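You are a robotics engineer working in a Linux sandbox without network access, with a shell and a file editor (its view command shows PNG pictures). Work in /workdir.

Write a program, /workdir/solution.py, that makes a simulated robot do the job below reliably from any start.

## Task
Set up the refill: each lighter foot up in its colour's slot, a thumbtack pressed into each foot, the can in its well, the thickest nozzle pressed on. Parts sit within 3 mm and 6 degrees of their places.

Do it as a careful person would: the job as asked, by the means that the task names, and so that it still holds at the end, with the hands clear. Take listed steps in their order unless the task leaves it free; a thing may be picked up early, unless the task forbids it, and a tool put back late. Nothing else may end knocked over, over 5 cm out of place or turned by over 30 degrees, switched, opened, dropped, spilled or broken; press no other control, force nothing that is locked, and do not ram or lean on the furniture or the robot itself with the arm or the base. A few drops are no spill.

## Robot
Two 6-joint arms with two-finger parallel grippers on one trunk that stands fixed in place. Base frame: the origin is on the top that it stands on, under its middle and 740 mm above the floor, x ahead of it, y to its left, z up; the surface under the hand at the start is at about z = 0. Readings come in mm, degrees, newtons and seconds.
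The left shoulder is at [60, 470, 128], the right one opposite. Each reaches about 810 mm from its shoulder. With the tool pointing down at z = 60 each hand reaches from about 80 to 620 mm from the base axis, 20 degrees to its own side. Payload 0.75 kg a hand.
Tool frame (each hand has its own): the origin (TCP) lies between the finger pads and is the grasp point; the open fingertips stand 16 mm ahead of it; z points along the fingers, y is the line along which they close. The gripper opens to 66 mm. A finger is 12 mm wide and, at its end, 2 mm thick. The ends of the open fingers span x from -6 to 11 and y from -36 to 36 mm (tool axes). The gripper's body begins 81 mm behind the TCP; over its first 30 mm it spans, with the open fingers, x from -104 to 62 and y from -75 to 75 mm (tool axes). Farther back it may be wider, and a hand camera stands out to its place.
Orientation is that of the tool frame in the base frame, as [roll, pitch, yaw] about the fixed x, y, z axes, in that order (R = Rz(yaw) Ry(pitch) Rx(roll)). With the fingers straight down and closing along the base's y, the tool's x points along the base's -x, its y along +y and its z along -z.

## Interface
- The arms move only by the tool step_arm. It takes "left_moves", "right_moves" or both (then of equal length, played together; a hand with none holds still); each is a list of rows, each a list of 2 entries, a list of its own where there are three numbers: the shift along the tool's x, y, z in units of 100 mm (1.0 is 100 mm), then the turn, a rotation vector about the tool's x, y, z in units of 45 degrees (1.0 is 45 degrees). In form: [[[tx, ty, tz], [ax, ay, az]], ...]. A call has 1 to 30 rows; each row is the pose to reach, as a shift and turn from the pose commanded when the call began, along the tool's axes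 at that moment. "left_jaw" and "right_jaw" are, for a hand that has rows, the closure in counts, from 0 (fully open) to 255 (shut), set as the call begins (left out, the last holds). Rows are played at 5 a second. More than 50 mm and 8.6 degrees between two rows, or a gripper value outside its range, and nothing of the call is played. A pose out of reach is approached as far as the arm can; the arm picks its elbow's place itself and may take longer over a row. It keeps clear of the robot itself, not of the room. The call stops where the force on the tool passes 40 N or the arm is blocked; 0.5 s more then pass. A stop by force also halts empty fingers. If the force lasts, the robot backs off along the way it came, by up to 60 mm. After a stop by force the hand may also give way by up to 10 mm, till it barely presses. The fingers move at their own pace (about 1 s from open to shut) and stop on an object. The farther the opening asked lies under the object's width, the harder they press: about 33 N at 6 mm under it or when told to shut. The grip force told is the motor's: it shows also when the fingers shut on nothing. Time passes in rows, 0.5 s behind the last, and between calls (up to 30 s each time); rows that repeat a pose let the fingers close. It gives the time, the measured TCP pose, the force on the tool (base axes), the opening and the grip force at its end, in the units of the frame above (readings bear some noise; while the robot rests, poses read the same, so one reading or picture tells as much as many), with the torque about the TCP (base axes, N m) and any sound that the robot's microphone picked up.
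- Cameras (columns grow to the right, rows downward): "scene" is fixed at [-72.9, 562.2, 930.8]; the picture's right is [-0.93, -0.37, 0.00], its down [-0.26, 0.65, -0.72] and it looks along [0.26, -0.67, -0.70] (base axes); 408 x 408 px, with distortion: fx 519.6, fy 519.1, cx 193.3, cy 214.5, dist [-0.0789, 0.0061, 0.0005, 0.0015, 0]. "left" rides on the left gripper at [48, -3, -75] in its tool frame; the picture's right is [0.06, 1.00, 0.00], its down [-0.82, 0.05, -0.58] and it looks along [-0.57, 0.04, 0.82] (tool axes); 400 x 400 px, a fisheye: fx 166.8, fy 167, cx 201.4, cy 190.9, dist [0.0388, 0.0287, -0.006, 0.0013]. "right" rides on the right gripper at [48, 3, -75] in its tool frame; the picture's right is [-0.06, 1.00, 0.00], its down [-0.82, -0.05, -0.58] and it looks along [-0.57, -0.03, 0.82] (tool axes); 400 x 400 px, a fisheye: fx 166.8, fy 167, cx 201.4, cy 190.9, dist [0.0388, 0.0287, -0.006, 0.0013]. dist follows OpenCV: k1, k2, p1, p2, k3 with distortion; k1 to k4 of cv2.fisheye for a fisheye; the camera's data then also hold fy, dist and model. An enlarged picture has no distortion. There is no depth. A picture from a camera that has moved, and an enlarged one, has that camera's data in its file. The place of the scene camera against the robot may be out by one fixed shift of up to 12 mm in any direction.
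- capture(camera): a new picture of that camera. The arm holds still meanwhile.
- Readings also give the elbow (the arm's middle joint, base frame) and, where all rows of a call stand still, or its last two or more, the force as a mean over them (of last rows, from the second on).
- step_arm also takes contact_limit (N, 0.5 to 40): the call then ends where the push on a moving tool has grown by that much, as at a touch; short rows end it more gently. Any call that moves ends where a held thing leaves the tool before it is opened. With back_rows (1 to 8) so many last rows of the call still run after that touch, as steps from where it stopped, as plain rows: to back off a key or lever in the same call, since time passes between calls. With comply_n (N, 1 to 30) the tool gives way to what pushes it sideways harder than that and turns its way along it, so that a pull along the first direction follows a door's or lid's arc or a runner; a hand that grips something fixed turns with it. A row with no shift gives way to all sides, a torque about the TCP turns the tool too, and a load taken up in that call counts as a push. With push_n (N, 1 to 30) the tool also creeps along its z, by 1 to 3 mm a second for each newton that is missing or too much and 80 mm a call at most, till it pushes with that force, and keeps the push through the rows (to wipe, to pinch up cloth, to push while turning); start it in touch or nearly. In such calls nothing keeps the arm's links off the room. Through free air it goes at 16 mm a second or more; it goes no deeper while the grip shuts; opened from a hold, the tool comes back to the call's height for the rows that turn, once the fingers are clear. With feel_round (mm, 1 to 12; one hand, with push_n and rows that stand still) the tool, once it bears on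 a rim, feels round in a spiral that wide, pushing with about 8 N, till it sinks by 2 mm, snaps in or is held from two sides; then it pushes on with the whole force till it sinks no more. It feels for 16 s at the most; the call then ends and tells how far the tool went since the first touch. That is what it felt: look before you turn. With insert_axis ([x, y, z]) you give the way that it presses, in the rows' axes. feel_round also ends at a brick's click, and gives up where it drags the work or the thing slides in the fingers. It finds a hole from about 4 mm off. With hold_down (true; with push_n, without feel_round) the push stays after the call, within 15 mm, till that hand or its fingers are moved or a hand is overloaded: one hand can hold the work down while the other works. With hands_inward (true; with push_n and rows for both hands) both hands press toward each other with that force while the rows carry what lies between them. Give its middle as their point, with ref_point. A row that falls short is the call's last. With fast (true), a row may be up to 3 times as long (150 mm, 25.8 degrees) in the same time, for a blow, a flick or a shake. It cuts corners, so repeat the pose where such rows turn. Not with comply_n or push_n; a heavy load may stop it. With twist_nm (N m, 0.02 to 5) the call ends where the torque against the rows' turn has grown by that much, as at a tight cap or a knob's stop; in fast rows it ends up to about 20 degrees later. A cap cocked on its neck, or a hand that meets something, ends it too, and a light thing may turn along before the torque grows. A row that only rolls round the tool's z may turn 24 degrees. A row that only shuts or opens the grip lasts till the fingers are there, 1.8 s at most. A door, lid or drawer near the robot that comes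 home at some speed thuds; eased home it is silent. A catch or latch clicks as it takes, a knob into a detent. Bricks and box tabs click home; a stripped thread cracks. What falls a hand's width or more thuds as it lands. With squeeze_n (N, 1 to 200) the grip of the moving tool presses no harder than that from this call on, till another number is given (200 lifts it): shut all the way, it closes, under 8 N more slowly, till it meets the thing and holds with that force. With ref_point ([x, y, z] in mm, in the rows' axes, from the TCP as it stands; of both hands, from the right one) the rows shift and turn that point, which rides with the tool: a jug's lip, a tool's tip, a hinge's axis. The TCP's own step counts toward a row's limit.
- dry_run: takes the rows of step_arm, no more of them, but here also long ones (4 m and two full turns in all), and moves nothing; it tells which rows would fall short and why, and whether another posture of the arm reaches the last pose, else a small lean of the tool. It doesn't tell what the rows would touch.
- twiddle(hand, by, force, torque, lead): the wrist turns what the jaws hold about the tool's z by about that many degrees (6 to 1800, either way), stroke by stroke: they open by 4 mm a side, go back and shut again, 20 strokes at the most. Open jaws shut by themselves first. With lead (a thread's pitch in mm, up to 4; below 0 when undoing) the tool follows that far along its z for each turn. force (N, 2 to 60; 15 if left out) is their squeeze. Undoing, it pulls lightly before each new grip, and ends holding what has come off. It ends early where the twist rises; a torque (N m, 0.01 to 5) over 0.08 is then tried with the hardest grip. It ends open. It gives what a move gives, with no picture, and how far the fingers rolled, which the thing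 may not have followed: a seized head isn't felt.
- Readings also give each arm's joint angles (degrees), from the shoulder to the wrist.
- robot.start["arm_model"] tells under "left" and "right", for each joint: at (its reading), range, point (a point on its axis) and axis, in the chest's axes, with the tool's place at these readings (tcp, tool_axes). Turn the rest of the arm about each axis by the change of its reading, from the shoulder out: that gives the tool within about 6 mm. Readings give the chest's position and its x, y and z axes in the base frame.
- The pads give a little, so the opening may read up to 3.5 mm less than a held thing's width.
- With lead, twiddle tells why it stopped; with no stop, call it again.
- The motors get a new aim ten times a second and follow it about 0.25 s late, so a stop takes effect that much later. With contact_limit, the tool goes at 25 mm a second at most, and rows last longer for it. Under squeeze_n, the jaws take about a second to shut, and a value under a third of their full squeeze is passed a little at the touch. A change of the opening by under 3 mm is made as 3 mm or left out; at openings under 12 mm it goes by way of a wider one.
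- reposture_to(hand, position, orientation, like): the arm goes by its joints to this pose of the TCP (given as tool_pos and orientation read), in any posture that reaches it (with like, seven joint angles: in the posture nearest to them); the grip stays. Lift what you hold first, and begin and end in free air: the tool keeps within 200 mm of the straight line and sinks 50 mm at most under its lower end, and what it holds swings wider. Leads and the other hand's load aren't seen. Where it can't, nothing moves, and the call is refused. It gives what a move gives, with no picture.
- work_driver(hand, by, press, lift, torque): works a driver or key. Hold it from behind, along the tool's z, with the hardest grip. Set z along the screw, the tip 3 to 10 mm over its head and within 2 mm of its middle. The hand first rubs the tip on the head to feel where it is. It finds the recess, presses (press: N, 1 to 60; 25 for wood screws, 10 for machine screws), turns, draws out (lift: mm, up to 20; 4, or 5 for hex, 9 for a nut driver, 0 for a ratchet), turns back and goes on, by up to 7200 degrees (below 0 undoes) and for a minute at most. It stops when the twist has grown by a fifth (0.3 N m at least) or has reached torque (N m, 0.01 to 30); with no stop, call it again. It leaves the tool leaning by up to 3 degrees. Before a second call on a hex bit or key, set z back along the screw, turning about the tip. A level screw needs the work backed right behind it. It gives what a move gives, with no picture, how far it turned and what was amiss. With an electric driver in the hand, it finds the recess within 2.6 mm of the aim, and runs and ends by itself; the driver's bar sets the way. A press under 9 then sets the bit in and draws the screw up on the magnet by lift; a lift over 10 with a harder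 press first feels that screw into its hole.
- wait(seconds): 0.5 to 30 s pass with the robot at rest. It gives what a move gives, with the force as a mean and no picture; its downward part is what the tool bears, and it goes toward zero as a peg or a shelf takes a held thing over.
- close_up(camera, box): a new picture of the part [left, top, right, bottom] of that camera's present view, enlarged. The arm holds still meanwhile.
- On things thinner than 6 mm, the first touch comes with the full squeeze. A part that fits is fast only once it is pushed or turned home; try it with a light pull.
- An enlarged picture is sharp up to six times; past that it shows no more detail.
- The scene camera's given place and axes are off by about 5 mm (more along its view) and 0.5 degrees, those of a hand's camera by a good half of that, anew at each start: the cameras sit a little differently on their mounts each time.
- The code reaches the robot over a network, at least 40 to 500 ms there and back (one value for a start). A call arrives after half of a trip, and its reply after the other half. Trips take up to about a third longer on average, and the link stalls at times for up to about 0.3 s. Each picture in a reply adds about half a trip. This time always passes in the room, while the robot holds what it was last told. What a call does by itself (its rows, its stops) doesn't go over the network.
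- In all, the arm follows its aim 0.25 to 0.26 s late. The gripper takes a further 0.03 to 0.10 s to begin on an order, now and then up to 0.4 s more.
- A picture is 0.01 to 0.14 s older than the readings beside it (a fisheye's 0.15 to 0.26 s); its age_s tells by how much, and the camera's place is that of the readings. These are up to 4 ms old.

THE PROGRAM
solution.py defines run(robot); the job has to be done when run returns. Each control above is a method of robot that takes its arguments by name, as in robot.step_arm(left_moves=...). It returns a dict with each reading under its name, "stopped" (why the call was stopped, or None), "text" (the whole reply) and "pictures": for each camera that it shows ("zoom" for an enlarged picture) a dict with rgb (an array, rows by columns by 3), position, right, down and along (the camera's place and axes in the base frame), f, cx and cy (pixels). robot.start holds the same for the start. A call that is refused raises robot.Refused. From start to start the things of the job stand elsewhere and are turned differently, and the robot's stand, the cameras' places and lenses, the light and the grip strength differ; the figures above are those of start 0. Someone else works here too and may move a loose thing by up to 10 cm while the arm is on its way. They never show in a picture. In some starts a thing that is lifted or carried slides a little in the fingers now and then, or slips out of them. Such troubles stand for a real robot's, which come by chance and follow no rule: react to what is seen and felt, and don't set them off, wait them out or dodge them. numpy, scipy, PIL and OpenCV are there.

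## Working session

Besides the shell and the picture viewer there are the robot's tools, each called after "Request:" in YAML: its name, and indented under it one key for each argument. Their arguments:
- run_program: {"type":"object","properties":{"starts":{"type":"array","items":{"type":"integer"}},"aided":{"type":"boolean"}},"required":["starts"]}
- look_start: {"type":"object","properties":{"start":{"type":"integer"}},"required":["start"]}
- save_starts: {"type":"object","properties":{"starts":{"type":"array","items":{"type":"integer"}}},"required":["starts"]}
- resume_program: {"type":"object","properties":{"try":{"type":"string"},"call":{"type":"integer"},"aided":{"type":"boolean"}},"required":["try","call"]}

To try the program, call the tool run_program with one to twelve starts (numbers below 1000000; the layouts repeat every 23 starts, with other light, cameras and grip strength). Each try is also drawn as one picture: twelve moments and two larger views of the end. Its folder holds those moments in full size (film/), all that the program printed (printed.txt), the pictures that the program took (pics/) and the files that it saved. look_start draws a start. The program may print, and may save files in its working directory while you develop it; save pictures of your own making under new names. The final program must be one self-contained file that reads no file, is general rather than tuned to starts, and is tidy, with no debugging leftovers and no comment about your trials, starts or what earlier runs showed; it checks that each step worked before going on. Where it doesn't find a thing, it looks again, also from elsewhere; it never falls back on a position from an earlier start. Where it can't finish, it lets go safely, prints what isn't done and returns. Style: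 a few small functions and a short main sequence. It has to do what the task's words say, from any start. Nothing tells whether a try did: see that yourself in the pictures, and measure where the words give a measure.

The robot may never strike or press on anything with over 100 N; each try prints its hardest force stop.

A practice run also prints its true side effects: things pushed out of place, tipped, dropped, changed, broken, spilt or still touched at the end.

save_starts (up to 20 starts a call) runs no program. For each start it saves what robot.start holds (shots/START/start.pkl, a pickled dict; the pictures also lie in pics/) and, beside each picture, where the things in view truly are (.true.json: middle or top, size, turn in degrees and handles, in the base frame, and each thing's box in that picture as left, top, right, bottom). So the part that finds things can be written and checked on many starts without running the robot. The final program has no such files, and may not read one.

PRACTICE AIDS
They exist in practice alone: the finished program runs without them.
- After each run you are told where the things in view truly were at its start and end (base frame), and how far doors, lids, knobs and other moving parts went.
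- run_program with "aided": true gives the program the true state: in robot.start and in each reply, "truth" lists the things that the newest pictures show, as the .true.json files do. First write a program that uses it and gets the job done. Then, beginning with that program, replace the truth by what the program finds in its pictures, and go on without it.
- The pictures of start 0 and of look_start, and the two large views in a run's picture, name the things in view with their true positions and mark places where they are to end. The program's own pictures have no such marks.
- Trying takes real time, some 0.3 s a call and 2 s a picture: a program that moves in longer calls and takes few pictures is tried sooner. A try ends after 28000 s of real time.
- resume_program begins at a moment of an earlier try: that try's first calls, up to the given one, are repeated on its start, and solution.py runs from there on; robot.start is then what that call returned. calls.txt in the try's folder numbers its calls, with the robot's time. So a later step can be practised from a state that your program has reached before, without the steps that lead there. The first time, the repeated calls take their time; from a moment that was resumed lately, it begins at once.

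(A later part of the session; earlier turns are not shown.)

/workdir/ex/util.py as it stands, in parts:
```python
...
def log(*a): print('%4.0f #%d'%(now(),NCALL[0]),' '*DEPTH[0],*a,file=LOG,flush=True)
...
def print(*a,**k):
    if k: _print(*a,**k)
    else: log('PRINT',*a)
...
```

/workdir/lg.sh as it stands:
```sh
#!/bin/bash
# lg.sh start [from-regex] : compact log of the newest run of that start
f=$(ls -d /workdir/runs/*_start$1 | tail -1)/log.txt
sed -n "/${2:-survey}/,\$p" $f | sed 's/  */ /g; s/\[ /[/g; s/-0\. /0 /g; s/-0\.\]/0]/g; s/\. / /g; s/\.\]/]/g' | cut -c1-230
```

```bash
cd /workdir; ./lg.sh 32 | awk '$1>=440 && $1<=1125' | cut -c1-210 | grep -v -E "^ *[0-9]+ #[0-9]+ (spare_place|easiest|make_way)"; ./lg.sh 32 | sed -n 3,14p | cut -c1-200
```

```text
 505 #253 refit@9 thumbta [-41.9 71.1 4.4] down-89 0.88 moved [-0.1 0.1 0 ] dz0.0
 505 #253 spot@10 ['[-41.9 71.1 4.4] down-89 0.88']
 518 #258 close_in 2 [-0.7 -0.2 0 ] [0.2 -0.1 0 ]
 523 #263 push 3.9:2(-3.4,0.2) 1.9:2(-3.3,0.1) 0.7:4(-3.3,0.9) 0.7:6 0.6:12 lat [-2.9 1.5] F [-5.2 -3.8 11.6] w 36.9
 525 #264 grip 13.3/32N/7
 527 #265 = None [-48 73 19] head1 lean23 roll0 w13.3
 527 #267 = [22 200 4.5] down0 
 545 #279 push 11.2:2(0.4,1.0) 8.1:3(0.4,1.2) 6.0:2(0.2,0.6) 3.9:3 2.7:2 1.0:2 0.3:4 0.2:6 lat [-0.1 0.8] F [1 -0.7 6 ] w 13.3
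 559 #289 spot@11 ['[-4.4 118.8 5.8] down177 0.83']
 559 #289 clear_away black nozzle
 569 #296 = <left open29> -5.19 
 569 #300 = <left open29> -5.19 
 569 #301 = <right open24> 3.18 
 569 #301 pick black nozzle <left open29>
 643 #307 refit@12 nozzle [-4 119.1 5.8] down176 0.81 moved [0.4 0.3 0 ] dz0.0
 643 #307 spot@13 ['[-4 119.1 5.8] down176 0.81']
 649 #311 ** left stopped in row 3 (left hand): the force on the tool passed its limit at 52 N (the readings are from after the stop); None [5.2 130.2 47.5] [-3.8 4.5 2 ]
 649 #311 !! the left arm was stopped: stopped in row 3 (left hand): the force on the tool passed its limit at 52 N (the readings are from after the stop); the commanded pose is now the measured one
 649 #311 PRINT Trouble: the left arm was stopped: stopped in row 3 (left hand): the force on the tool passed its limit at 52 N (the readings are from after the stop); the commanded pose is now the measured one
 669 #320 spot@14 ['[-4.4 119.7 5.8] down176 0.87']
 669 #320 clear_away black nozzle
 675 #326 = <left open29> -5.43 
 675 #330 = <left open29> -5.43 
 675 #331 = <right open24> 3.18 
 675 #331 pick black nozzle <left open29>
 755 #338 refit@15 nozzle [-4.1 118.5 5.8] down173 0.45 moved [0.3 -1.2 0 ] dz0.0
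 755 #338 spot@16 ['[5.3 120 5.8] down28 0.50', '[6.3 120.6 5.8] down31 0.48', '[6.6 120.8 5.8] down35 0.45']
 755 #338 !! the black nozzle on the blue can isn't as it was
 755 #338 PRINT Trouble: the black nozzle on the blue can isn't as it was.
 758 #340 install purple lighter
 774 #347 spot@17 ['[-141.6 -232 6.9] down92 0.99']
 774 #347 clear_away purple lighter
 778 #350 refused right [-143 -194 11] head92 lean0 roll0
 778 #351 refused right [-143 -199 12] head-88 lean8 roll0
 778 #352 refused right [-143 -193 11] head-88 lean8 roll180
 778 #353 refused right [-143 -198 12] head-88 lean15 roll0
 778 #354 refused right [-143 -192 10] head-88 lean15 roll180
 778 #355 refused right [-142 -193 11] head77 lean0 roll0
 778 #356 refused right [-143 -197 13] head-88 lean23 roll0
 778 #357 = <right open40> 2.79 
 778 #357 pick purple lighter <right open40>
 786 #361 refit@18 lighter [-142 -231.8 6.9] down92 0.99 moved [-0.4 0.2 0 ] dz0.0
 786 #361 spot@19 ['[-142 -231.8 6.9] down92 0.99']
 797 #366 close_in 2 [-0.1 -0.3 1.4] [-0.4 0.2 0.3]
 801 #370 push 3.4:3(-0.2,1.0) 2.3:3(-0.1,0.7) 1.1:7(0.1,0.7) 1.0:16 lat [0 0.7] F [-1.8 0.8 16.4] w 39.8
 803 #371 grip 23.6/33N/19
 804 #372 = None [-143 -191 17] head-88 lean23 roll180 w23.6
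 804 #374 = [11.4 -288.6 6.9] down45 
 814 #381 push 6.8:3(0.2,0.8) 5.8:3(0.3,0.7) 5.2:8(0.2,0.8) lat [0.2 0.8] F [2.4 1.6 8.2] w 23.6
 826 #391 spot@20 ['[10.8 -287.5 6.9] down45 0.98']
 826 #392 pick purple lighter <right open40>
 840 #397 refit@21 lighter [14.1 -288.1 6.9] down45 0.97 moved [3.3 -0.6 0 ] dz0.0
 840 #397 spot@22 ['[14.2 -288.1 6.9] down45 0.97']
 850 #402 close_in 2 [0.7 1.1 1.2] [-0.2 0 -0.3]
 852 #404 push 4.0:4(-2.8,-2.9) 3.7:16(-2.0,-2.9) lat [-2 -2.9] F [-11.4 -4.3 15.6] w 38.5
 854 #405 grip 23.9/33N/6
 855 #406 = None [19 -283 17] head45 lean40 roll180 w23.9
 855 #406 insert purple lighter
 880 #418 refit@23 lighter [4.7 -5.7 125 ] tilt[0.6 0.4] yaw0 0.95 moved [-0.1 0.1 -4.6] dz-1.1
 889 #420 close_in 2 [-0.2 -0.6 -1.3] [0.1 -0.3 0 ]
 889 #422 refit@25 lighter [6.6 -8.7 120.6] tilt[0.4 0.4] yaw-0 0.95 moved [0.1 0.6 -0.7] dz-1.3
 903 #435 push 29.3:3(-0.5,1.5) 24.5:2(-0.8,1.7) 20.3:3(-0.7,0.6) 14.5:4 11.5:2 9.1:3 6.7:3 4.7:2 3.8:3 1.8:2 1.1:3 1.0:7 1.1:10 lat [-0.3 0.8] F [-2.6 1.7 9.6] w 23.9
 907 #439 inspect purple lighter
 920 #449 refit@27 lighter [5.2 -9.1 89.7] tilt[0.1 0 ] yaw5 0.92 moved [-0.8 0.9 1.5] dz1.9
 920 #449 = True 
 920 #449 settle purple lighter
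 954 #461 close_in 4 [0 -0.6 0.3] [-0.2 0 -0.2]
 956 #462 grip 13.7/33N/5
 957 #463 push 1.1:9(0.0,1.2) lat [0 1.2] F [0.1 0.9 9 ] w 13.7
 962 #467 inspect purple lighter
 983 #478 refit@29 lighter [5.8 -9.2 89.6] tilt[0 0] yaw-0 0.90 moved [0.6 -0.2 0.9] dz1.6
 983 #478 = True 
 986 #480 install yellow lighter
1002 #488 spot@31 ['[-215.4 -146.2 6.9] down103 0.81']
1002 #488 clear_away yellow lighter
1007 #491 = <right open40> 3.35 
1007 #491 pick yellow lighter <right open40>
1015 #495 refit@32 lighter [-215.8 -146.8 6.9] down103 0.85 moved [-0.4 -0.6 0 ] dz0.0
1015 #495 spot@33 ['[-215.8 -146.8 6.9] down103 0.85']
1025 #500 close_in 2 [0.2 0.1 0.5] [0.2 -0.4 0 ]
1030 #505 push 4.6:2(0.0,-0.5) 3.5:2(-0.6,0.1) 2.7:4(-0.9,0.5) 0.2:3 0.1:15 lat [-0.2 0.7] F [-1.8 -4.3 14.8] w 39.4
1032 #506 grip 23.6/33N/12
1034 #507 = None [-224 -110 17] head103 lean0 roll180 w23.6
1034 #509 refused right [-232 -120 8] head-0 lean40 roll180
1034 #511 = [-228.6 -91.4 6.9] down-45 
1052 #522 push 7.6:2(-0.3,0.1) 5.9:2(-0.1,-0.4) 4.4:2(-0.1,0.1) 2.6:4 1.3:3 0.2:8 lat [0.4 0.7] F [-1.5 0.1 8.5] w 23.6
1064 #532 spot@34 ['[-227.5 -92.2 6.9] down-45 0.91']
1064 #533 pick yellow lighter <right open40>
1076 #536 !! the right hand has no free way to [-256 -59 86]
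1076 #536 PRINT Trouble: the right hand has no free way to [-256 -59 86].
1078 #538 install yellow lighter
1083 #542 spot@35 ['[-228.4 -92.3 6.9] down-45 0.91']
1083 #542 clear_away yellow lighter
1094 #546 = <right open40> 3.35 
1094 #546 pick yellow lighter <right open40>
1100 #550 refit@36 lighter [-227.3 -91.8 6.9] down-45 0.93 moved [1.1 0.6 0 ] dz0.0
1100 #550 spot@37 ['[-227.3 -91.8 6.9] down-45 0.93']
1110 #554 close_in 1 [-0.1 -0.7 -0.2] [0.1 0.4 0 ]
1114 #559 push 5.1:3(-0.9,1.0) 3.3:3(-0.9,0.5) 1.5:4(-1.1,0.4) 0.5:6 0.4:14 lat [-0.6 -0.3] F [-2.3 -3.3 13.9] w 39.4
1115 #560 ** right stopped in row 1 (right hand): the force on the tool passed its limit at 40 N (the readings are from after the stop); None [-200.5 -118.3 17 ] [0.3 1.3 -0.2]
1115 #560 grip 32.2/0N/-0
1117 #561 !! the yellow lighter isn't in the hand
1117 #561 PRINT Trouble: the yellow lighter isn't in the hand.
1119 #563 install yellow lighter
 236 #130 refit@1 can [-181 71.2 127.3] tilt[0 0] yaw-0 0.80 moved [0.2 -1.1 0 ] dz0.0
 236 #130 = None 
 purple lighter: [-141.7 -232 6.9] down92 | [-19.1 -65.6 42.9] down88
 yellow lighter: [-215.2 -146.1 6.9] down99
 red lighter: [-55.6 -264.4 6.9] down89
 green thumbtack on the purple lighter: [-43.4 153.5 4.4] down-55 | [-67.9 -45.5 4.4] down-39 | [-41.4 70.6 4.4] down-91
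 green thumbtack on the yellow lighter: [-67.9 -45.5 4.4] down-39 | [-41.4 70.6 4.4] down-91
 green thumbtack on the red lighter: [-41.4 70.6 4.4] down-91
 blue can: [-181 71.2 127.3] tilt[0 0] yaw-0
 black nozzle on the blue can: [-2.8 116.9 5.8] down173 | [2 -55.9 9.8] down158
 246 #132 make_way blue can
 248 #134 make_way tack purple lighter
```

```bash
cd /workdir; ./lg.sh 32 | awk '$1>=246 && $1<=440' | cut -c1-190 | grep -E "spare|^ *[0-9]+ #[0-9]+ = \[|pick" ; echo ...; ./lg.sh 32 | awk '($1>=1500 && $1<=1565) || ($1>=1900 && $1<=1960)' | cut -c1-190 | grep -v -E "(spare_place|easiest|make_way)"; echo ...;  ./lg.sh 32 | awk '$1>=2650 || $1=="black"' | cut -c1-190 | grep -v -E "(spare_place|easiest|make_way|green|lighter:|can:|refit.* can)" | head -50
```

```text
 264 #142 pick tack purple lighter <right open24>
 297 #160 spare_place tack purple lighter <right open24>
 297 #162 = [-178.6 -38.6 4.5] down45 
 336 #194 pick tack yellow lighter <right open34>
 372 #211 spare_place tack yellow lighter <right open34>
 372 #213 = [0 -178 4.5] down90 
 415 #249 pick tack red lighter <right open38>
...
1508 #795 refit@61 lighter [5.8 90.9 89.1] tilt[0.1 0 ] yaw2 0.92 moved [-0.8 0.1 1.2] dz1.9
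1508 #795 = True 
1511 #797 install tack purple lighter
1526 #804 spot@63 ['[-179.3 -38.2 4.4] down44 0.94']
1526 #805 pick tack purple lighter <right open24>
1542 #812 refit@64 thumbta [-179.1 -38.1 4.4] down44 0.94 moved [0.2 0.1 0 ] dz0.0
1542 #812 spot@65 ['[-179.1 -38.1 4.4] down44 0.94']
1552 #817 close_in 2 [0.7 0.4 0.3] [0.1 -0.2 0 ]
1555 #820 push 4.5:3(-2.5,-2.2) 2.7:3(-1.5,-1.3) 1.7:10(-1.7,-0.4) lat [-1.7 -0.4] F [-3 -6.4 10.3] w 23.8
1558 #821 grip 0.0/26N/7
1559 #822 !! the green thumbtack on the purple lighter isn't in the hand
1559 #822 PRINT Trouble: the green thumbtack on the purple lighter isn't in the hand.
1561 #824 install tack purple lighter
1904 #993 ** right snap [9 -9.7 107.8] [2.1 0.8 16.5]
1904 #993 push 3.6:7(0.6,0.8) 3.5:11(0.8,1.1) 3.5:13(0.8,1.1) 3.5:14 3.3:16 3.1:16 0.9:14 -0.6:16 lat [-0.2 -0.5] F [2.1 0.8 16.5] w 5.9
1910 #999 inspect tack purple lighter
1929 #1010 refit@80 thumbta [5.9 -9.7 87.4] tilt[-2.4 0.5] yaw0 0.94 moved [0.1 -0.4 -1.4] dz-0.4
1929 #1010 = True 
1931 #1012 install tack yellow lighter
1943 #1018 spot@82 ['[27.2 204.5 4.4] down19 0.94']
1947 #1019 !! the left arm refused: row 1 steps farther than a row can; nothing moved
1947 #1019 PRINT Trouble: the left arm refused: row 1 steps farther than a row can; nothing moved.
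1950 #1021 install tack yellow lighter
1954 #1025 spot@83 ['[27.3 204.4 4.4] down19 0.94']
...
2670 #1417 refit@126 nozzle [-3.2 119 5.8] down176 0.80 moved [1.3 0.3 0 ] dz0.0
2670 #1417 spot@127 ['[-3.2 119 5.8] down176 0.80']
2678 #1422 ** left stopped in row 11 (left hand): the force on the tool passed its limit at 48 N (the readings are from after the stop); None [2.6 129.7 44 ] [-0.8 2.6 2.7]
2692 #1425 close_in 5 [0.1 0.5 -0.7] [0.2 -0.1 -0.1]
2694 #1428 push 6.0:5(-1.2,0.8) 1.9:5(-1.2,1.1) 1.9:7(-1.2,1.1) lat [-1.2 1.1] F [-2.6 6.7 7.4] w 29.9
2697 #1429 grip 9.4/33N/8
2698 #1430 = None [1 131 22] head-68 lean26 roll180 w3.8
2698 #1432 refused right [-114 174 11] head-45 lean0 roll180
2698 #1434 = [-144.5 164.5 4.6] down135 
2741 #1445 push 6.5:2(-0.7,0.6) 5.0:4(-0.9,0.6) 2.5:3(-0.8,0.7) 0.4:2 -1.2:2 -1.4:3 -1.2:7 lat [-0.9 -0.4] F [0.1 4 7 ] w 3.8
2764 #1455 spot@128 ['[-142.6 159.4 3.8] down132 0.78']
2764 #1455 clear_away black nozzle
2771 #1458 = <right open23> 3.14 
2771 #1458 pick black nozzle <right open23>
2780 #1462 refit@129 nozzle [-142.1 159.2 3.8] down133 0.88 moved [0.6 -0.2 0 ] dz0.0
2780 #1462 spot@130 ['[-142.1 159.2 3.8] down133 0.88']
2790 #1467 close_in 2 [0.7 -0.1 -0.7] [0.1 -0.2 -0.2]
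2794 #1472 push 5.7:3(-1.6,1.2) 4.1:2(-1.8,0.9) 2.4:3(-1.9,-0.1) 0.4:3 0.4:8 lat [-1.4 0.1] F [-1 -1.9 8 ] w 22.7
2797 #1473 grip 6.1/33N/6
2798 #1474 = None [-135 152 16] head-47 lean0 roll180 w6.1
2798 #1476 = [-175.5 84.5 4.6] down45 
2830 #1490 push 9.1:2(-0.7,2.2) 6.4:2(-0.2,1.3) 4.6:3(0.6,0.4) 3.7:3 2.2:3 1.0:5 1.0:8 lat [1 -0.8] F [-1.7 -4.5 8.4] w 6.1
2861 #1503 spot@131 ['[-172.9 82.2 3.8] down40 0.56']
2861 #1503 survey 0 0 0 0
2933 #1551 = None 
2951 #1558 spot@132 ['[-173.7 82.2 3.8] down45 0.59']
2951 #1558 survey -50 60 0 15
3019 #1605 = None 
3031 #1611 spot@133 []
3037 #1615 spot@134 []
3046 #1620 spot@135 ['[-173.4 82.1 3.8] down40 0.58']
3046 #1620 survey 40 -60 0 30
3153 #1675 = None 
3170 #1682 spot@136 ['[-173.8 82.2 3.8] down45 0.61']
3174 #1686 spot@137 ['[-173.7 82.1 3.8] down41 0.59']
3174 #1686 !! the black nozzle on the blue can is nowhere to be seen
3174 #1686 PRINT Trouble: the black nozzle on the blue can is nowhere to be seen.
3177 #1688 install black nozzle
3177 #1688 survey 0 0 0 0
3249 #1735 = None 
3249 #1735 survey -50 60 0 15
3322 #1784 = None 
3334 #1790 spot@138 []
3344 #1795 spot@139 ['[-173.5 81.9 3.8] down41 0.60']
3353 #1800 spot@140 []
3353 #1800 survey 40 -60 0 30
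3433 #1838 !! the right hand has no free way to [-288 16 215]
3433 #1838 PRINT Trouble: the right hand has no free way to [-288 16 215].
3437 #1840 install black nozzle
3437 #1840 survey 0 0 0 0
```

View /workdir/runs/038_start32/film.png

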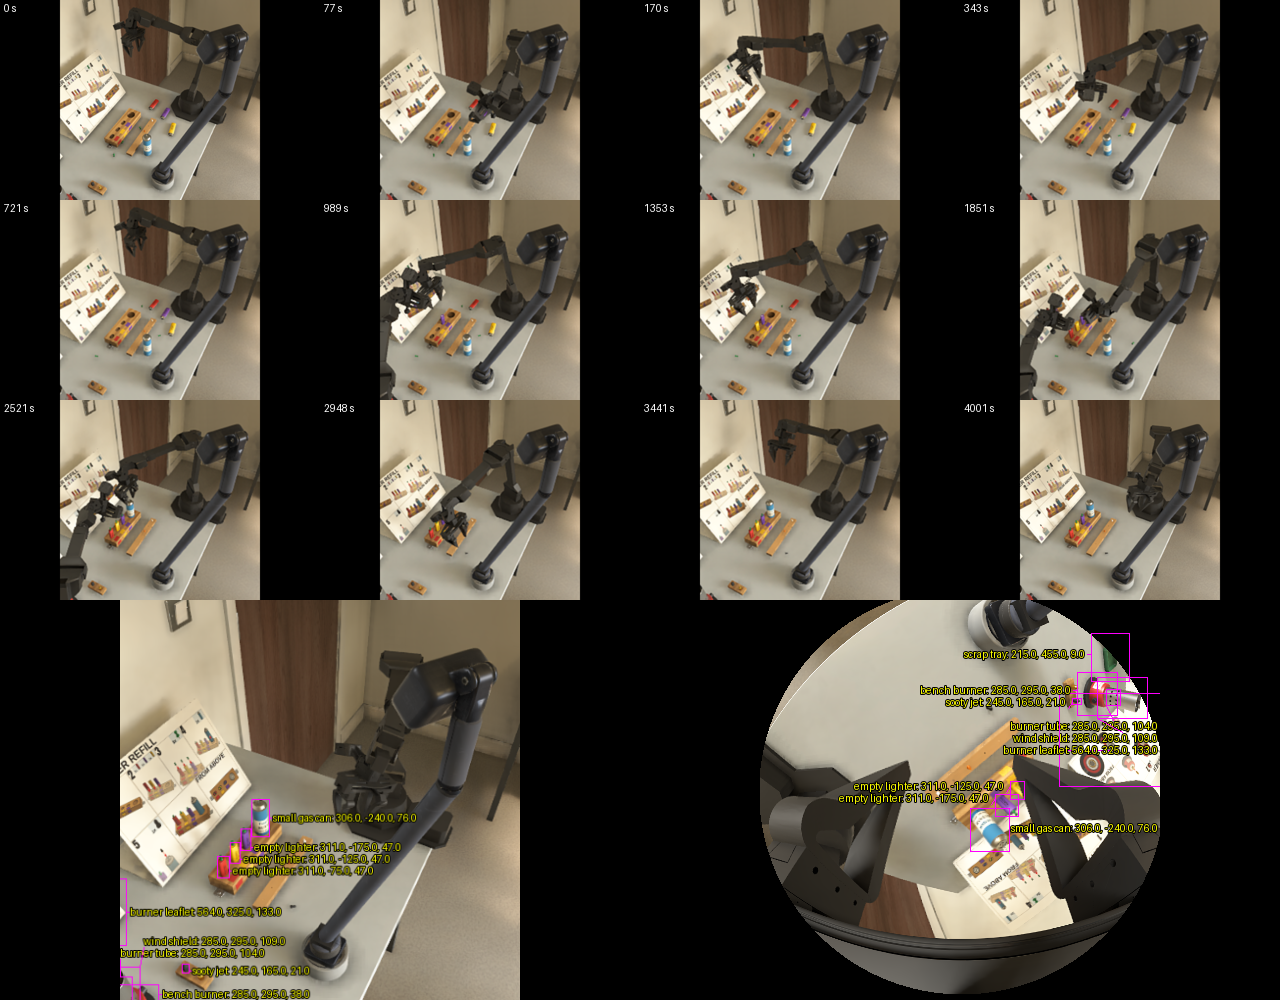

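```bash
cd /workdir; cat sh.py; for s in 34 39; do echo == $s; ./lg.sh $s | awk -v s=$s '(s==34 && $1>=240 && $1<=760) || (s==39 && $1>=2850) || $1=="black"' | grep -E "spot|nozzle|= \[|grip|push" | cut -c1-170 | head -34; done; rm -f tmp/a.png; python sh.py 32 128-132 135-137
```

```text
# sh.py rundir a-b c d ... -> tmp/a.png
import sys,glob,os
from off import *
def rundir(s): return sorted(glob.glob(f'runs/*_start{s}'))[-1] if '/' not in s else s
if __name__=='__main__':
    S=pickle.load(open(rundir(sys.argv[1])+'/shots.pkl','rb'));I=[]
    for a in sys.argv[2:]:
        p=a.split('-');I+=range(int(p[0]),int(p[-1])+1)
    ims=[cv2.imdecode(S[i],1) for i in I if i<len(S)];n=len(ims)
    cols=4 if n<=12 else 6 if n<=24 else 8
    save('tmp/a.png',tile(ims,min(cols,n),{4:360,6:250,8:190}[cols]))
== 34
 black nozzle on the blue can: [1.9 -56.1 9.8] down152 | [-162.8 -119.4 3.8] down-42 | [36.8 -89.7 3.8] down-82
 251 #141 spot@2 ['[80.2 -85.5 127.3] tilt[0 0] yaw0 0.91']
 277 #158 grip 37.8/31N/5
 279 #161 = [-200 160 127.3] tilt[0 0] yaw-0 
 292 #170 push 8.3:2(0.4,0.0) 6.3:2(0.4,0.3) 4.3:3(0.5,0.6) 2.6:2 1.9:8 lat [0.6 -0.1] F [0.2 3.2 7.8] w 37.8
 305 #181 make_way black nozzle
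 315 #187 spot@5 ['[-163.7 -118.8 3.8] down-37 0.65']
 322 #191 spot@6 ['[7.2 -123.8 3.8] down-138 0.48']
 326 #195 spot@7 ['[13.3 -118.3 0 ] tilt[0 0] yaw-0 0.40']
 414 #254 spot@8 ['[-199.4 162.2 127.3] tilt[0 0] yaw-0 0.88']
 black nozzle on the blue can: [11.3 -59.7 9.8] down-15 | [-166.4 -116 0 ] tilt[0 0] yaw0 | [-442.9 -524 3.8] down36
 429 #262 spot@10 ['[-163.5 -118.6 3.8] down-36 0.66']
 433 #266 spot@11 ['[-163.6 -118.8 3.8] down-37 0.64']
 443 #271 spot@12 []
 452 #276 spot@13 []
 534 #334 spot@14 ['[-199.7 162.2 127.3] tilt[0 0] yaw-0 0.89']
 black nozzle on the blue can: [-167.2 -116.2 0 ] tilt[0 0] yaw-0 | [7.6 -59.4 9.8] down-27 | [10.9 -118.5 3.8] down-169
 550 #342 spot@16 ['[-163.7 -119 3.8] down-36 0.65']
 554 #346 spot@17 ['[-163.6 -119 3.8] down-37 0.65']
 559 #350 spot@18 []
 573 #357 spot@19 []
 664 #418 spot@20 ['[-199.3 162.2 127.3] tilt[0 0] yaw-0 0.87']
 black nozzle on the blue can: [1.9 -56.5 9.8] down158 | [-163.7 -119.6 3.8] down-38 | [2 -95.8 9.8] down74
 681 #426 spot@22 ['[-163.7 -118.8 3.8] down-36 0.63']
 681 #426 !! the black nozzle on the blue can is nowhere to be seen
 681 #426 PRINT Trouble: the black nozzle on the blue can is nowhere to be seen.
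 684 #428 make_way black nozzle
 691 #434 spot@23 ['[-60.2 -283.2 6.9] down115 0.97']
 697 #439 spot@25 ['[-60.7 -282.5 6.9] down115 0.97']
 717 #450 push 4.6:3(1.1,-2.3) 3.3:3(1.1,-2.3) 1.6:4(0.3,-0.3) 0.4:6 0.3:11 lat [0 0.4] F [-1.2 -2.1 10.8] w 39.8
 719 #451 grip 23.8/32N/10
 756 #471 push 28.5:3(0.2,-0.1) 23.8:3(-0.1,0.2) 23.0:10(1.4,1.0) lat [1.4 1 ] F [-2.2 -0.6 9.7] w 23.8
 black nozzle on the blue can: [-163 -119.1 3.8] down-41
== 39
 black nozzle on the blue can: [-31.5 -44.3 3.8] down42 | [2.4 -57 9.8] down158 | [73.8 -148.5 0 ] tilt[0 0] yaw0
 black nozzle on the blue can: [132.6 -98.2 3.8] down42 | [12.1 -60.9 9.8] down-21
 black nozzle on the blue can: [136 -104.8 3.8] down-5 | [1.2 -56.2 9.8] down157
2871 #1354 grip 37.9/30N/4
2926 #1383 push 27.6:4(-1.1,-0.2) 22.5:3(0.2,0.2) 18.1:2(0.4,0.3) 13.3:3 10.1:2 7.9:1 5.4:3 3.2:3 2.2:2 0.7:2 -0.5:2 -0.7:8 lat [-0.2 0.1] F [1.9 0.3 8.3] w 37.7
2980 #1409 grip 37.7/29N/7
2981 #1410 push -0.6:11(0.1,1.5) lat [0.1 1.5] F [1.9 0.2 11 ] w 37.7
3014 #1428 install black nozzle
3040 #1437 spot@122 []
 black nozzle on the blue can: [136.1 -105.5 3.8] down-7
3216 #1508 spot@123 []
 black nozzle on the blue can: [126 -104.4 0 ] tilt[0 0] yaw0
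3361 #1573 spot@124 []
 black nozzle on the blue can: [124.7 -109.1 3.8] down-103 | [-7.8 110.2 3.8] down-6
3470 #1632 spot@125 []
3495 #1641 spot@126 []
3495 #1641 !! the black nozzle on the blue can is nowhere to be seen
3495 #1641 PRINT Trouble: the black nozzle on the blue can is nowhere to be seen.
3499 #1643 install black nozzle
 black nozzle on the blue can: [127.4 -104.5 0 ] tilt[0 0] yaw-0
3624 #1705 spot@127 []
 black nozzle on the blue can: [126.1 -104.5 0 ] tilt[0 0] yaw0
3768 #1770 spot@128 []
 black nozzle on the blue can: [124.5 -108.9 3.8] down-103
3877 #1829 spot@129 []
3877 #1829 !! the black nozzle on the blue can is nowhere to be seen
3877 #1829 PRINT Trouble: the black nozzle on the blue can is nowhere to be seen.
```

View /workdir/tmp/a.png

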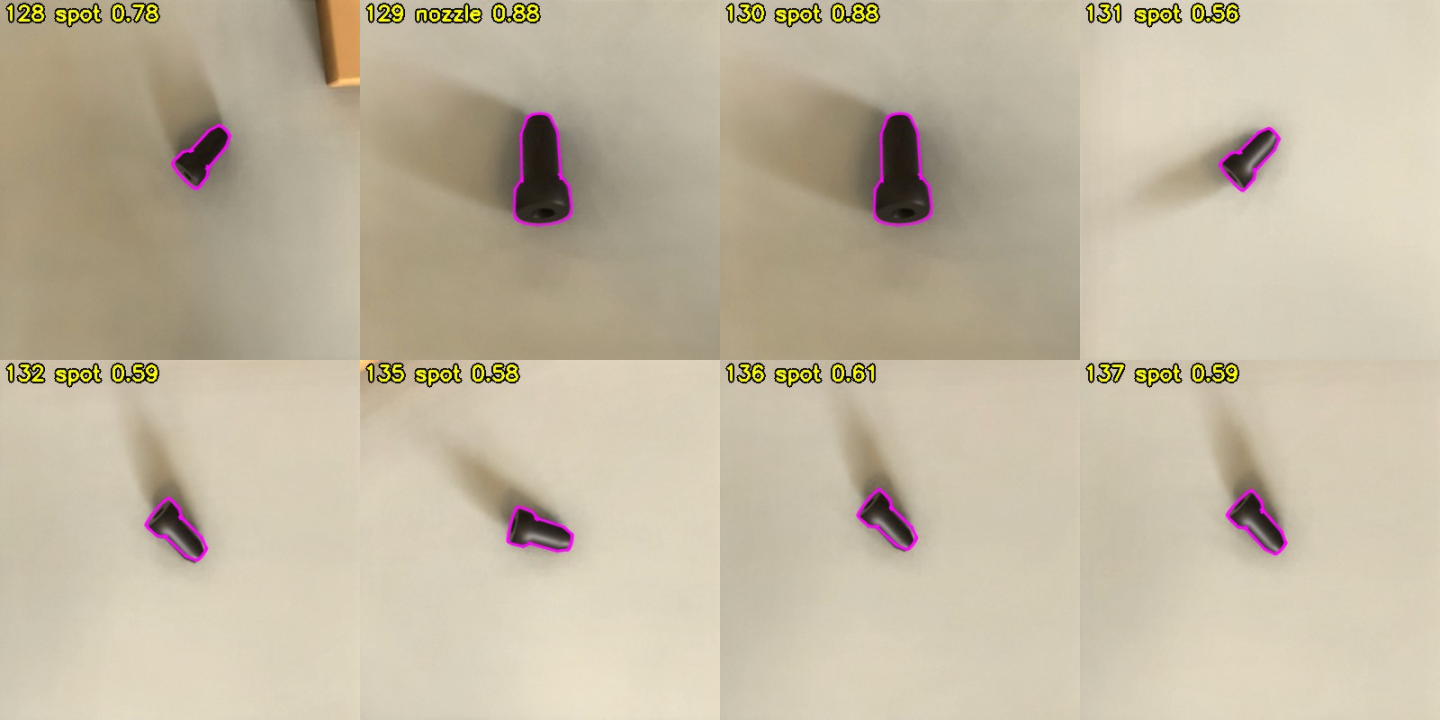

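```bash
cd /workdir; ./lg.sh 39 | awk '$1>=240 && $1<=700' | grep -v -E "make_way|easiest|green|lighter|close_in" | cut -c1-170 | head -40; ./lg.sh 39 | grep -n "black nozzle on" | cut -c1-120 | head -4; rm -f tmp/a.png; python sh.py 39 122-129
```

```text
 314 #138 spot@0 ['[-58 -37.5 127.3] tilt[0 0] yaw0 0.96']
 320 #142 refit@1 can [-59.7 -37.9 127.3] tilt[0 0] yaw0 0.93 moved [-1.7 -0.3 0 ] dz0.0
 320 #142 = None 
 335 #148 spot@2 ['[-57.8 -37.7 127.3] tilt[0 0] yaw0 0.96']
 340 #152 refit@3 can [-59.6 -38 127.3] tilt[0 0] yaw-0 0.93 moved [-1.8 -0.3 0 ] dz0.0
 340 #152 clear_away blue can
 346 #155 = <right open54> 4.00 
 346 #155 pick blue can <right open54>
 352 #159 refit@4 can [-59.7 -37.9 127.3] tilt[0 0] yaw-0 1.04 moved [-0.1 0.1 0 ] dz0.0
 377 #167 grip 37.7/30N/7
 379 #168 = None [-57 -36 113] head31 lean0 roll180 w37.7
 379 #168 spare_place blue can <right open54>
 379 #170 = [-240 40 127.3] tilt[0 0] yaw-0 
 395 #180 push 6.6:2(0.1,-0.3) 5.1:2(0.2,-0.2) 4.2:2(0.3,-0.4) 2.7:2 1.2:0 0.9:11 lat [0.7 0.7] F [1.4 1.5 11.1] w 37.7
 421 #195 spot@5 ['[67.3 26.1 4.4] down94 0.92']
 431 #207 = <right open39> 1.88 
 450 #212 refit@6 thumbta [67.8 25.9 4.4] down94 0.96 moved [0.5 -0.2 0 ] dz0.0
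 450 #212 spot@7 ['[67.8 25.9 4.4] down94 0.96']
 478 #224 push 3.3:2(0.9,-0.4) 2.4:3(1.1,0.1) 0.7:2(-0.4,0.2) -0.5:2 -1.4:6 lat [-0.6 0.1] F [0.6 0.3 5.7] w 38.8
 480 #225 grip 21.1/31N/8
 482 #226 = None [65 24 16] head169 lean8 roll0 w20.9
 482 #228 = [61.4 -158.6 4.5] down45 
 500 #239 push 7.2:2(-0.1,0.2) 4.8:2(0.1,0.6) 3.5:2(0.0,1.3) 2.0:3 0.6:2 -0.9:4 -1.7:8 lat [-0.4 0.1] F [-0.8 -0.6 7.8] w 20.7
 517 #250 spot@8 []
 524 #254 spot@9 []
 532 #258 spot@10 []
 532 #258 survey 0 0 0 0
 658 #320 spot@11 ['[-238.8 40.3 127.3] tilt[0 0] yaw0 0.97']
 664 #324 refit@12 can [-238.9 39.6 127.3] tilt[0 0] yaw0 0.91 moved [-0.1 -0.7 0 ] dz0.0
 664 #324 = None 
 679 #328 spot@13 ['[126.8 -104.1 0 ] tilt[0 0] yaw-0 0.71']
 684 #332 spot@14 ['[126.8 -103.8 0 ] tilt[0 0] yaw-0 0.72']
 694 #338 spot@15 ['[-164 -207.7 6.9] down100 0.98']
12: black nozzle on the blue can: [-31.5 -44.3 3.8] down42 | [2.4 -57 9.8] down158 | [73.8 -148.5 0 ] tilt[0 0] yaw0
59: black nozzle on the blue can: [132.6 -98.2 3.8] down42 | [12.1 -60.9 9.8] down-21
202: black nozzle on the blue can: [136 -104.8 3.8] down-5 | [1.2 -56.2 9.8] down157
347: black nozzle on the blue can: [136.1 -105.5 3.8] down-7
```

View /workdir/tmp/a.png

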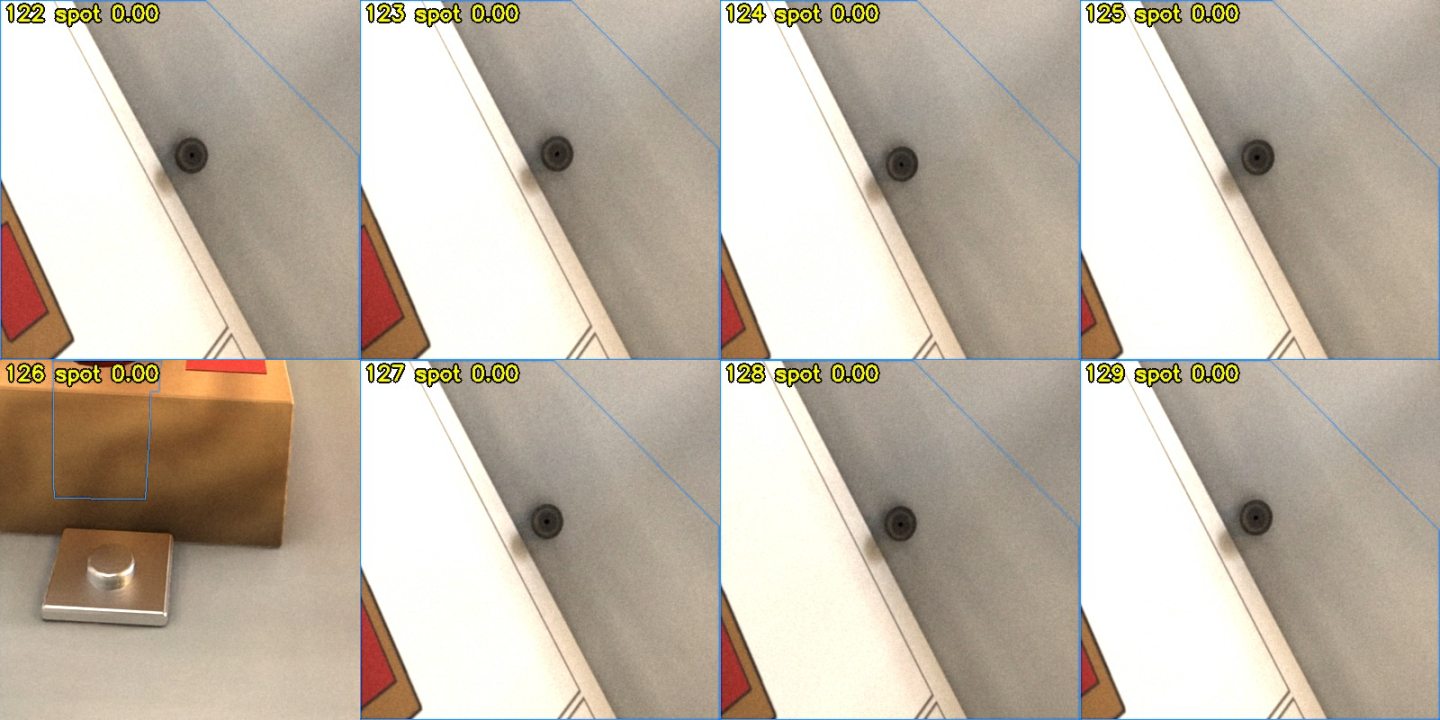

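```bash
cd /workdir; ls runs/038_start32; grep -n -E "^ *10(1[4-9]|2[0-3])\b" runs/038_start32/calls.txt | cut -c1-330; echo; ./lg.sh 23 | awk '$1>=3050 && $1<=3580' | grep -v -E "make_way|easiest|green|lighter:|can:" | cut -c1-190 | head -60
```

```text
calls.txt
film
film.png
log.txt
pics
printed.txt
shots.pkl
solution.py
views.pkl
1014:1014 1935.5 s step_arm
1015:1015 1940.6 s step_arm
1016:1016 1941.8 s step_arm
1017:1017 1943.4 s wait
1018:1018 1943.5 s close_up
1019:1019 1947.2 s step_arm
1020:1020 1948.3 s wait
1021:1021 1949.5 s wait
1022:1022 1951.8 s step_arm
1023:1023 1952.8 s step_arm

3059 #1361 close_in 6 [0.3 0.4 -0.8] [0.1 0.3 0 ]
3067 #1367 push 5.3:4(2.9,-0.9) 3.3:3(1.6,-1.4) 2.4:4(0.8,-0.2) 1.4:2 -0.4:3 -0.7:11 lat [-0.3 -0.1] F [3.1 -0.1 11.4] w 25.9
3070 #1368 grip 6.4/27N/7
3072 #1369 = None [57 -117 19] head120 lean14 roll0 w6.4
3072 #1369 spare_place black nozzle <right open26>
3072 #1371 = [44.5 -175.5 4.6] down45 
3110 #1386 push 7.1:2(-1.0,-0.1) 5.3:3(-0.7,0.0) 3.6:3(-0.6,0.0) 2.7:3 0.6:3 -0.5:4 -1.8:3 -3.4:5 lat [-0.8 -0.2] F [1.5 0.8 5 ] w 6.4
3124 #1394 spot@118 ['[41.7 -177.5 3.8] down33 0.75']
3124 #1394 clear_away black nozzle
3134 #1399 = <right open23> 2.92 
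3134 #1399 pick black nozzle <right open23>
3148 #1404 refit@119 nozzle [42 -177.2 3.8] down32 0.74 moved [0.4 0.3 0 ] dz0.0
3148 #1404 spot@120 ['[42.1 -177.2 3.8] down32 0.74']
3166 #1410 close_in 3 [-0.1 -0.2 -0.8] [0 0 0.1]
3174 #1416 push 5.2:3(0.5,0.4) 4.1:3(0.6,0.6) 3.0:3(0.3,0.6) 1.3:4 -0.2:3 -0.9:13 lat [0.3 0.2] F [-0.3 1 12.7] w 23.4
3176 #1417 grip 6.4/27N/10
3178 #1418 = None [32 -183 15] head32 lean8 roll180 w6.4
3178 #1418 spare_place black nozzle <right open23>
3178 #1420 = [-15.5 -215.5 4.6] down45 
3196 #1431 push 6.5:2(-0.2,-1.2) 5.1:4(-0.0,-0.7) 3.8:3(0.3,-0.5) 1.7:4 0.1:4 -1.1:4 -1.6:10 lat [-0.8 0.2] F [-0.1 0.1 10.4] w 6.4
3211 #1441 spot@121 ['[-18.1 -215.8 3.8] down48 0.84']
3211 #1442 pick black nozzle <right open23>
3221 #1447 refit@122 nozzle [-18.7 -215.9 3.8] down48 0.93 moved [-0.6 -0.1 0 ] dz0.0
3221 #1447 spot@123 ['[-18.7 -215.9 3.8] down48 0.93']
3239 #1453 close_in 3 [0.1 0.6 0.8] [0.2 0 -0.1]
3243 #1456 push 2.9:3(-2.4,-2.2) 0.6:2(-2.0,-0.4) 0.1:12(-1.6,-0.6) lat [-1.6 -0.6] F [-7.3 -3.8 12 ] w 23.0
3246 #1457 grip 0.0/21N/10
3248 #1458 !! the black nozzle on the blue can isn't in the hand
3248 #1458 PRINT Trouble: the black nozzle on the blue can isn't in the hand.
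3250 #1460 install black nozzle
3260 #1466 spot@124 []
3260 #1466 survey 0 0 0 0
3364 #1518 = None 
3384 #1525 spot@125 ['[-0.5 -154.3 3.8] down41 0.74']
3384 #1525 clear_away black nozzle
3390 #1529 = <right open23> 2.92 
3390 #1529 pick black nozzle <right open23>
3404 #1534 refit@126 nozzle [-0.1 -153.7 3.8] down41 0.75 moved [0.3 0.5 0 ] dz0.0
3404 #1534 spot@127 ['[-0.1 -153.7 3.8] down41 0.75']
3427 #1541 close_in 4 [-0.1 -0.4 0.3] [0 -0.1 -0.1]
3434 #1546 push 4.0:3(0.3,1.0) 2.7:4(-0.2,0.6) 0.7:3(0.4,1.0) -0.1:3 -0.5:12 lat [-0.5 0.6] F [-3.4 -1.8 12.4] w 22.4
3437 #1547 grip 6.7/27N/12
3439 #1548 = None [-9 -161 15] head41 lean8 roll180 w6.4
3439 #1548 spare_place black nozzle <right open23>
3439 #1550 = [24.5 -215.5 4.6] down45 
3456 #1561 push 6.7:4(-0.2,-0.1) 4.4:3(-0.1,-0.2) 3.1:3(0.2,-0.2) 1.8:3 0.1:4 -1.4:3 -1.8:10 lat [0.3 -0.3] F [-0.2 -0.9 9.7] w 6.4
3470 #1570 spot@128 ['[24.4 -215.9 3.8] down49 0.87']
3470 #1571 pick black nozzle <right open23>
3478 #1575 refit@129 nozzle [23.3 -215.7 3.8] down50 0.93 moved [-1.1 0.1 0 ] dz0.0
3478 #1575 spot@130 ['[23.3 -215.7 3.8] down50 0.93']
3496 #1581 close_in 3 [0.2 0.3 0.4] [-0.1 -0.2 0.1]
3501 #1585 push 4.3:2(-2.0,-1.7) 2.6:3(-2.1,-1.1) 0.2:2(-2.4,-0.4) 0.0:11 lat [-2 -0.6] F [-8 -3.3 10.8] w 22.7
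3504 #1586 grip 0.0/21N/8
3506 #1587 !! the black nozzle on the blue can isn't in the hand
3506 #1587 PRINT Trouble: the black nozzle on the blue can isn't in the hand.
3509 #1589 install black nozzle
3518 #1595 spot@131 ['[31.5 -214.7 3.8] down42 0.86']
3518 #1596 pick black nozzle <right open23>
3526 #1600 refit@132 nozzle [31.2 -214.3 3.8] down43 0.92 moved [-0.4 0.4 0 ] dz0.0
3526 #1600 spot@133 ['[31.2 -214.3 3.8] down43 0.92']
```

```bash
cd /workdir; cat > an23.py <<'E'
import re,sys,glob,numpy as np
for d in sorted(glob.glob(f'runs/{sys.argv[1]}_start*')):
    L=[re.sub(r'\s+',' ',l).replace('[ ','[') for l in open(d+'/log.txt')];o=[]
    for i,l in enumerate(L):
        if re.search(r' pick (tack|black)',l):
            blk=[]
            for m in L[i+1:i+12]:
                blk.append(m)
                if ' = None' in m or '!!' in m: break
            t=' '.join(blk);p=re.search(r'push .*?(-?[\d.]+):(-?\d+)(\([^)]*\))? lat \[(\S+) (\S+) ?\]',t);dn=re.search(r'down(-?\d+)',t);w=re.search(r'grip ([\d.]+)',t);le=re.search(r'head(-?\d+) lean(\d+)',t)
            if not p or not dn: continue
            lean=int(le[2]) if le else -1
            if 0<=lean<30: continue
            a=np.radians(int(dn[1]));v=np.array([float(p[4]),float(p[5])]);h=float(p[1])
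            o.append('%s%s h%.1f a%.1f c%.1f w%s'%('N' if 'black' in l else 'T','' if lean==40 else 'l%d'%lean,h,v@[np.cos(a),np.sin(a)]+.54*h,v@[-np.sin(a),np.cos(a)],w[1] if w else '?'))
    print(d[-2:],' | '.join(o))
E
python an23.py 038; ./lg.sh 32 | awk '$1>=1559 && $1<=1600' | grep spot | cut -c1-100
```

```text
23 T h2.0 a-0.6 c0.3 w7.7 | T h2.3 a-2.3 c-1.1 w6.1 | T h2.1 a-1.9 c-0.5 w6.1 | Nl-1 h0.1 a-1.5 c0.8 w0.0 | Nl-1 h0.0 a-1.7 c1.1 w0.0 | Nl-1 h0.0 a-2.3 c1.7 w0.0 | N h-0.6 a-1.2 c0.7 w3.5 | N h0.0 a0.4 c0.0 w3.8
26 
32 Tl-1 h1.7 a-0.6 c0.9 w0.0 | T h2.7 a0.1 c-0.8 w7.7 | Tl30 h0.7 a-1.5 c-0.1 w5.9 | T h1.0 a-1.1 c0.0 w5.9
34 T h1.4 a-1.7 c-1.0 w5.9 | T h1.1 a-0.4 c0.4 w5.9 | T h1.3 a-1.5 c-1.0 w5.9 | N h1.7 a0.2 c0.1 w3.9
35 T h0.4 a-3.1 c-0.2 w6.0 | T h-0.3 a-0.5 c-0.4 w7.5 | T h-0.2 a0.1 c0.2 w7.7
36 T h0.1 a-0.0 c-0.7 w7.8 | T h1.0 a0.1 c0.5 w5.9 | T h0.8 a-0.6 c-0.4 w5.9 | N h0.9 a0.0 c-0.2 w3.9
37 T h0.4 a0.4 c0.2 w7.8 | T h-1.1 a-4.8 c-0.7 w6.1 | T h0.0 a-0.5 c-0.6 w7.2
38 T h0.8 a-0.6 c-0.1 w7.6 | T h1.2 a-0.8 c-0.4 w5.9 | T h1.3 a-1.2 c0.1 w7.6 | T h0.3 a-2.2 c1.7 w5.9 | N h1.7 a-0.6 c1.0 w3.9
39 Tl-1 h-0.2 a2.5 c1.9 w0.0 | T h0.6 a-0.6 c-0.0 w7.7 | T h0.6 a-0.0 c1.2 w7.8 | T h-0.2 a-2.1 c1.0 w6.0
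40 T h0.2 a-0.5 c-0.4 w7.1 | T h0.2 a-0.3 c-0.1 w7.8 | N h2.6 a-1.9 c-0.3 w3.7 | N h1.7 a-1.2 c-0.4 w3.7
41 T h0.9 a-0.5 c1.0 w5.9 | T h0.7 a-2.5 c-0.7 w6.1 | Tl30 h0.3 a-1.6 c-0.4 w7.7 | T h1.1 a-0.2 c-0.7 w7.7 | N h1.8 a-0.4 c-0.9 w3.8
42 
1569 #830 spot@66 []
```

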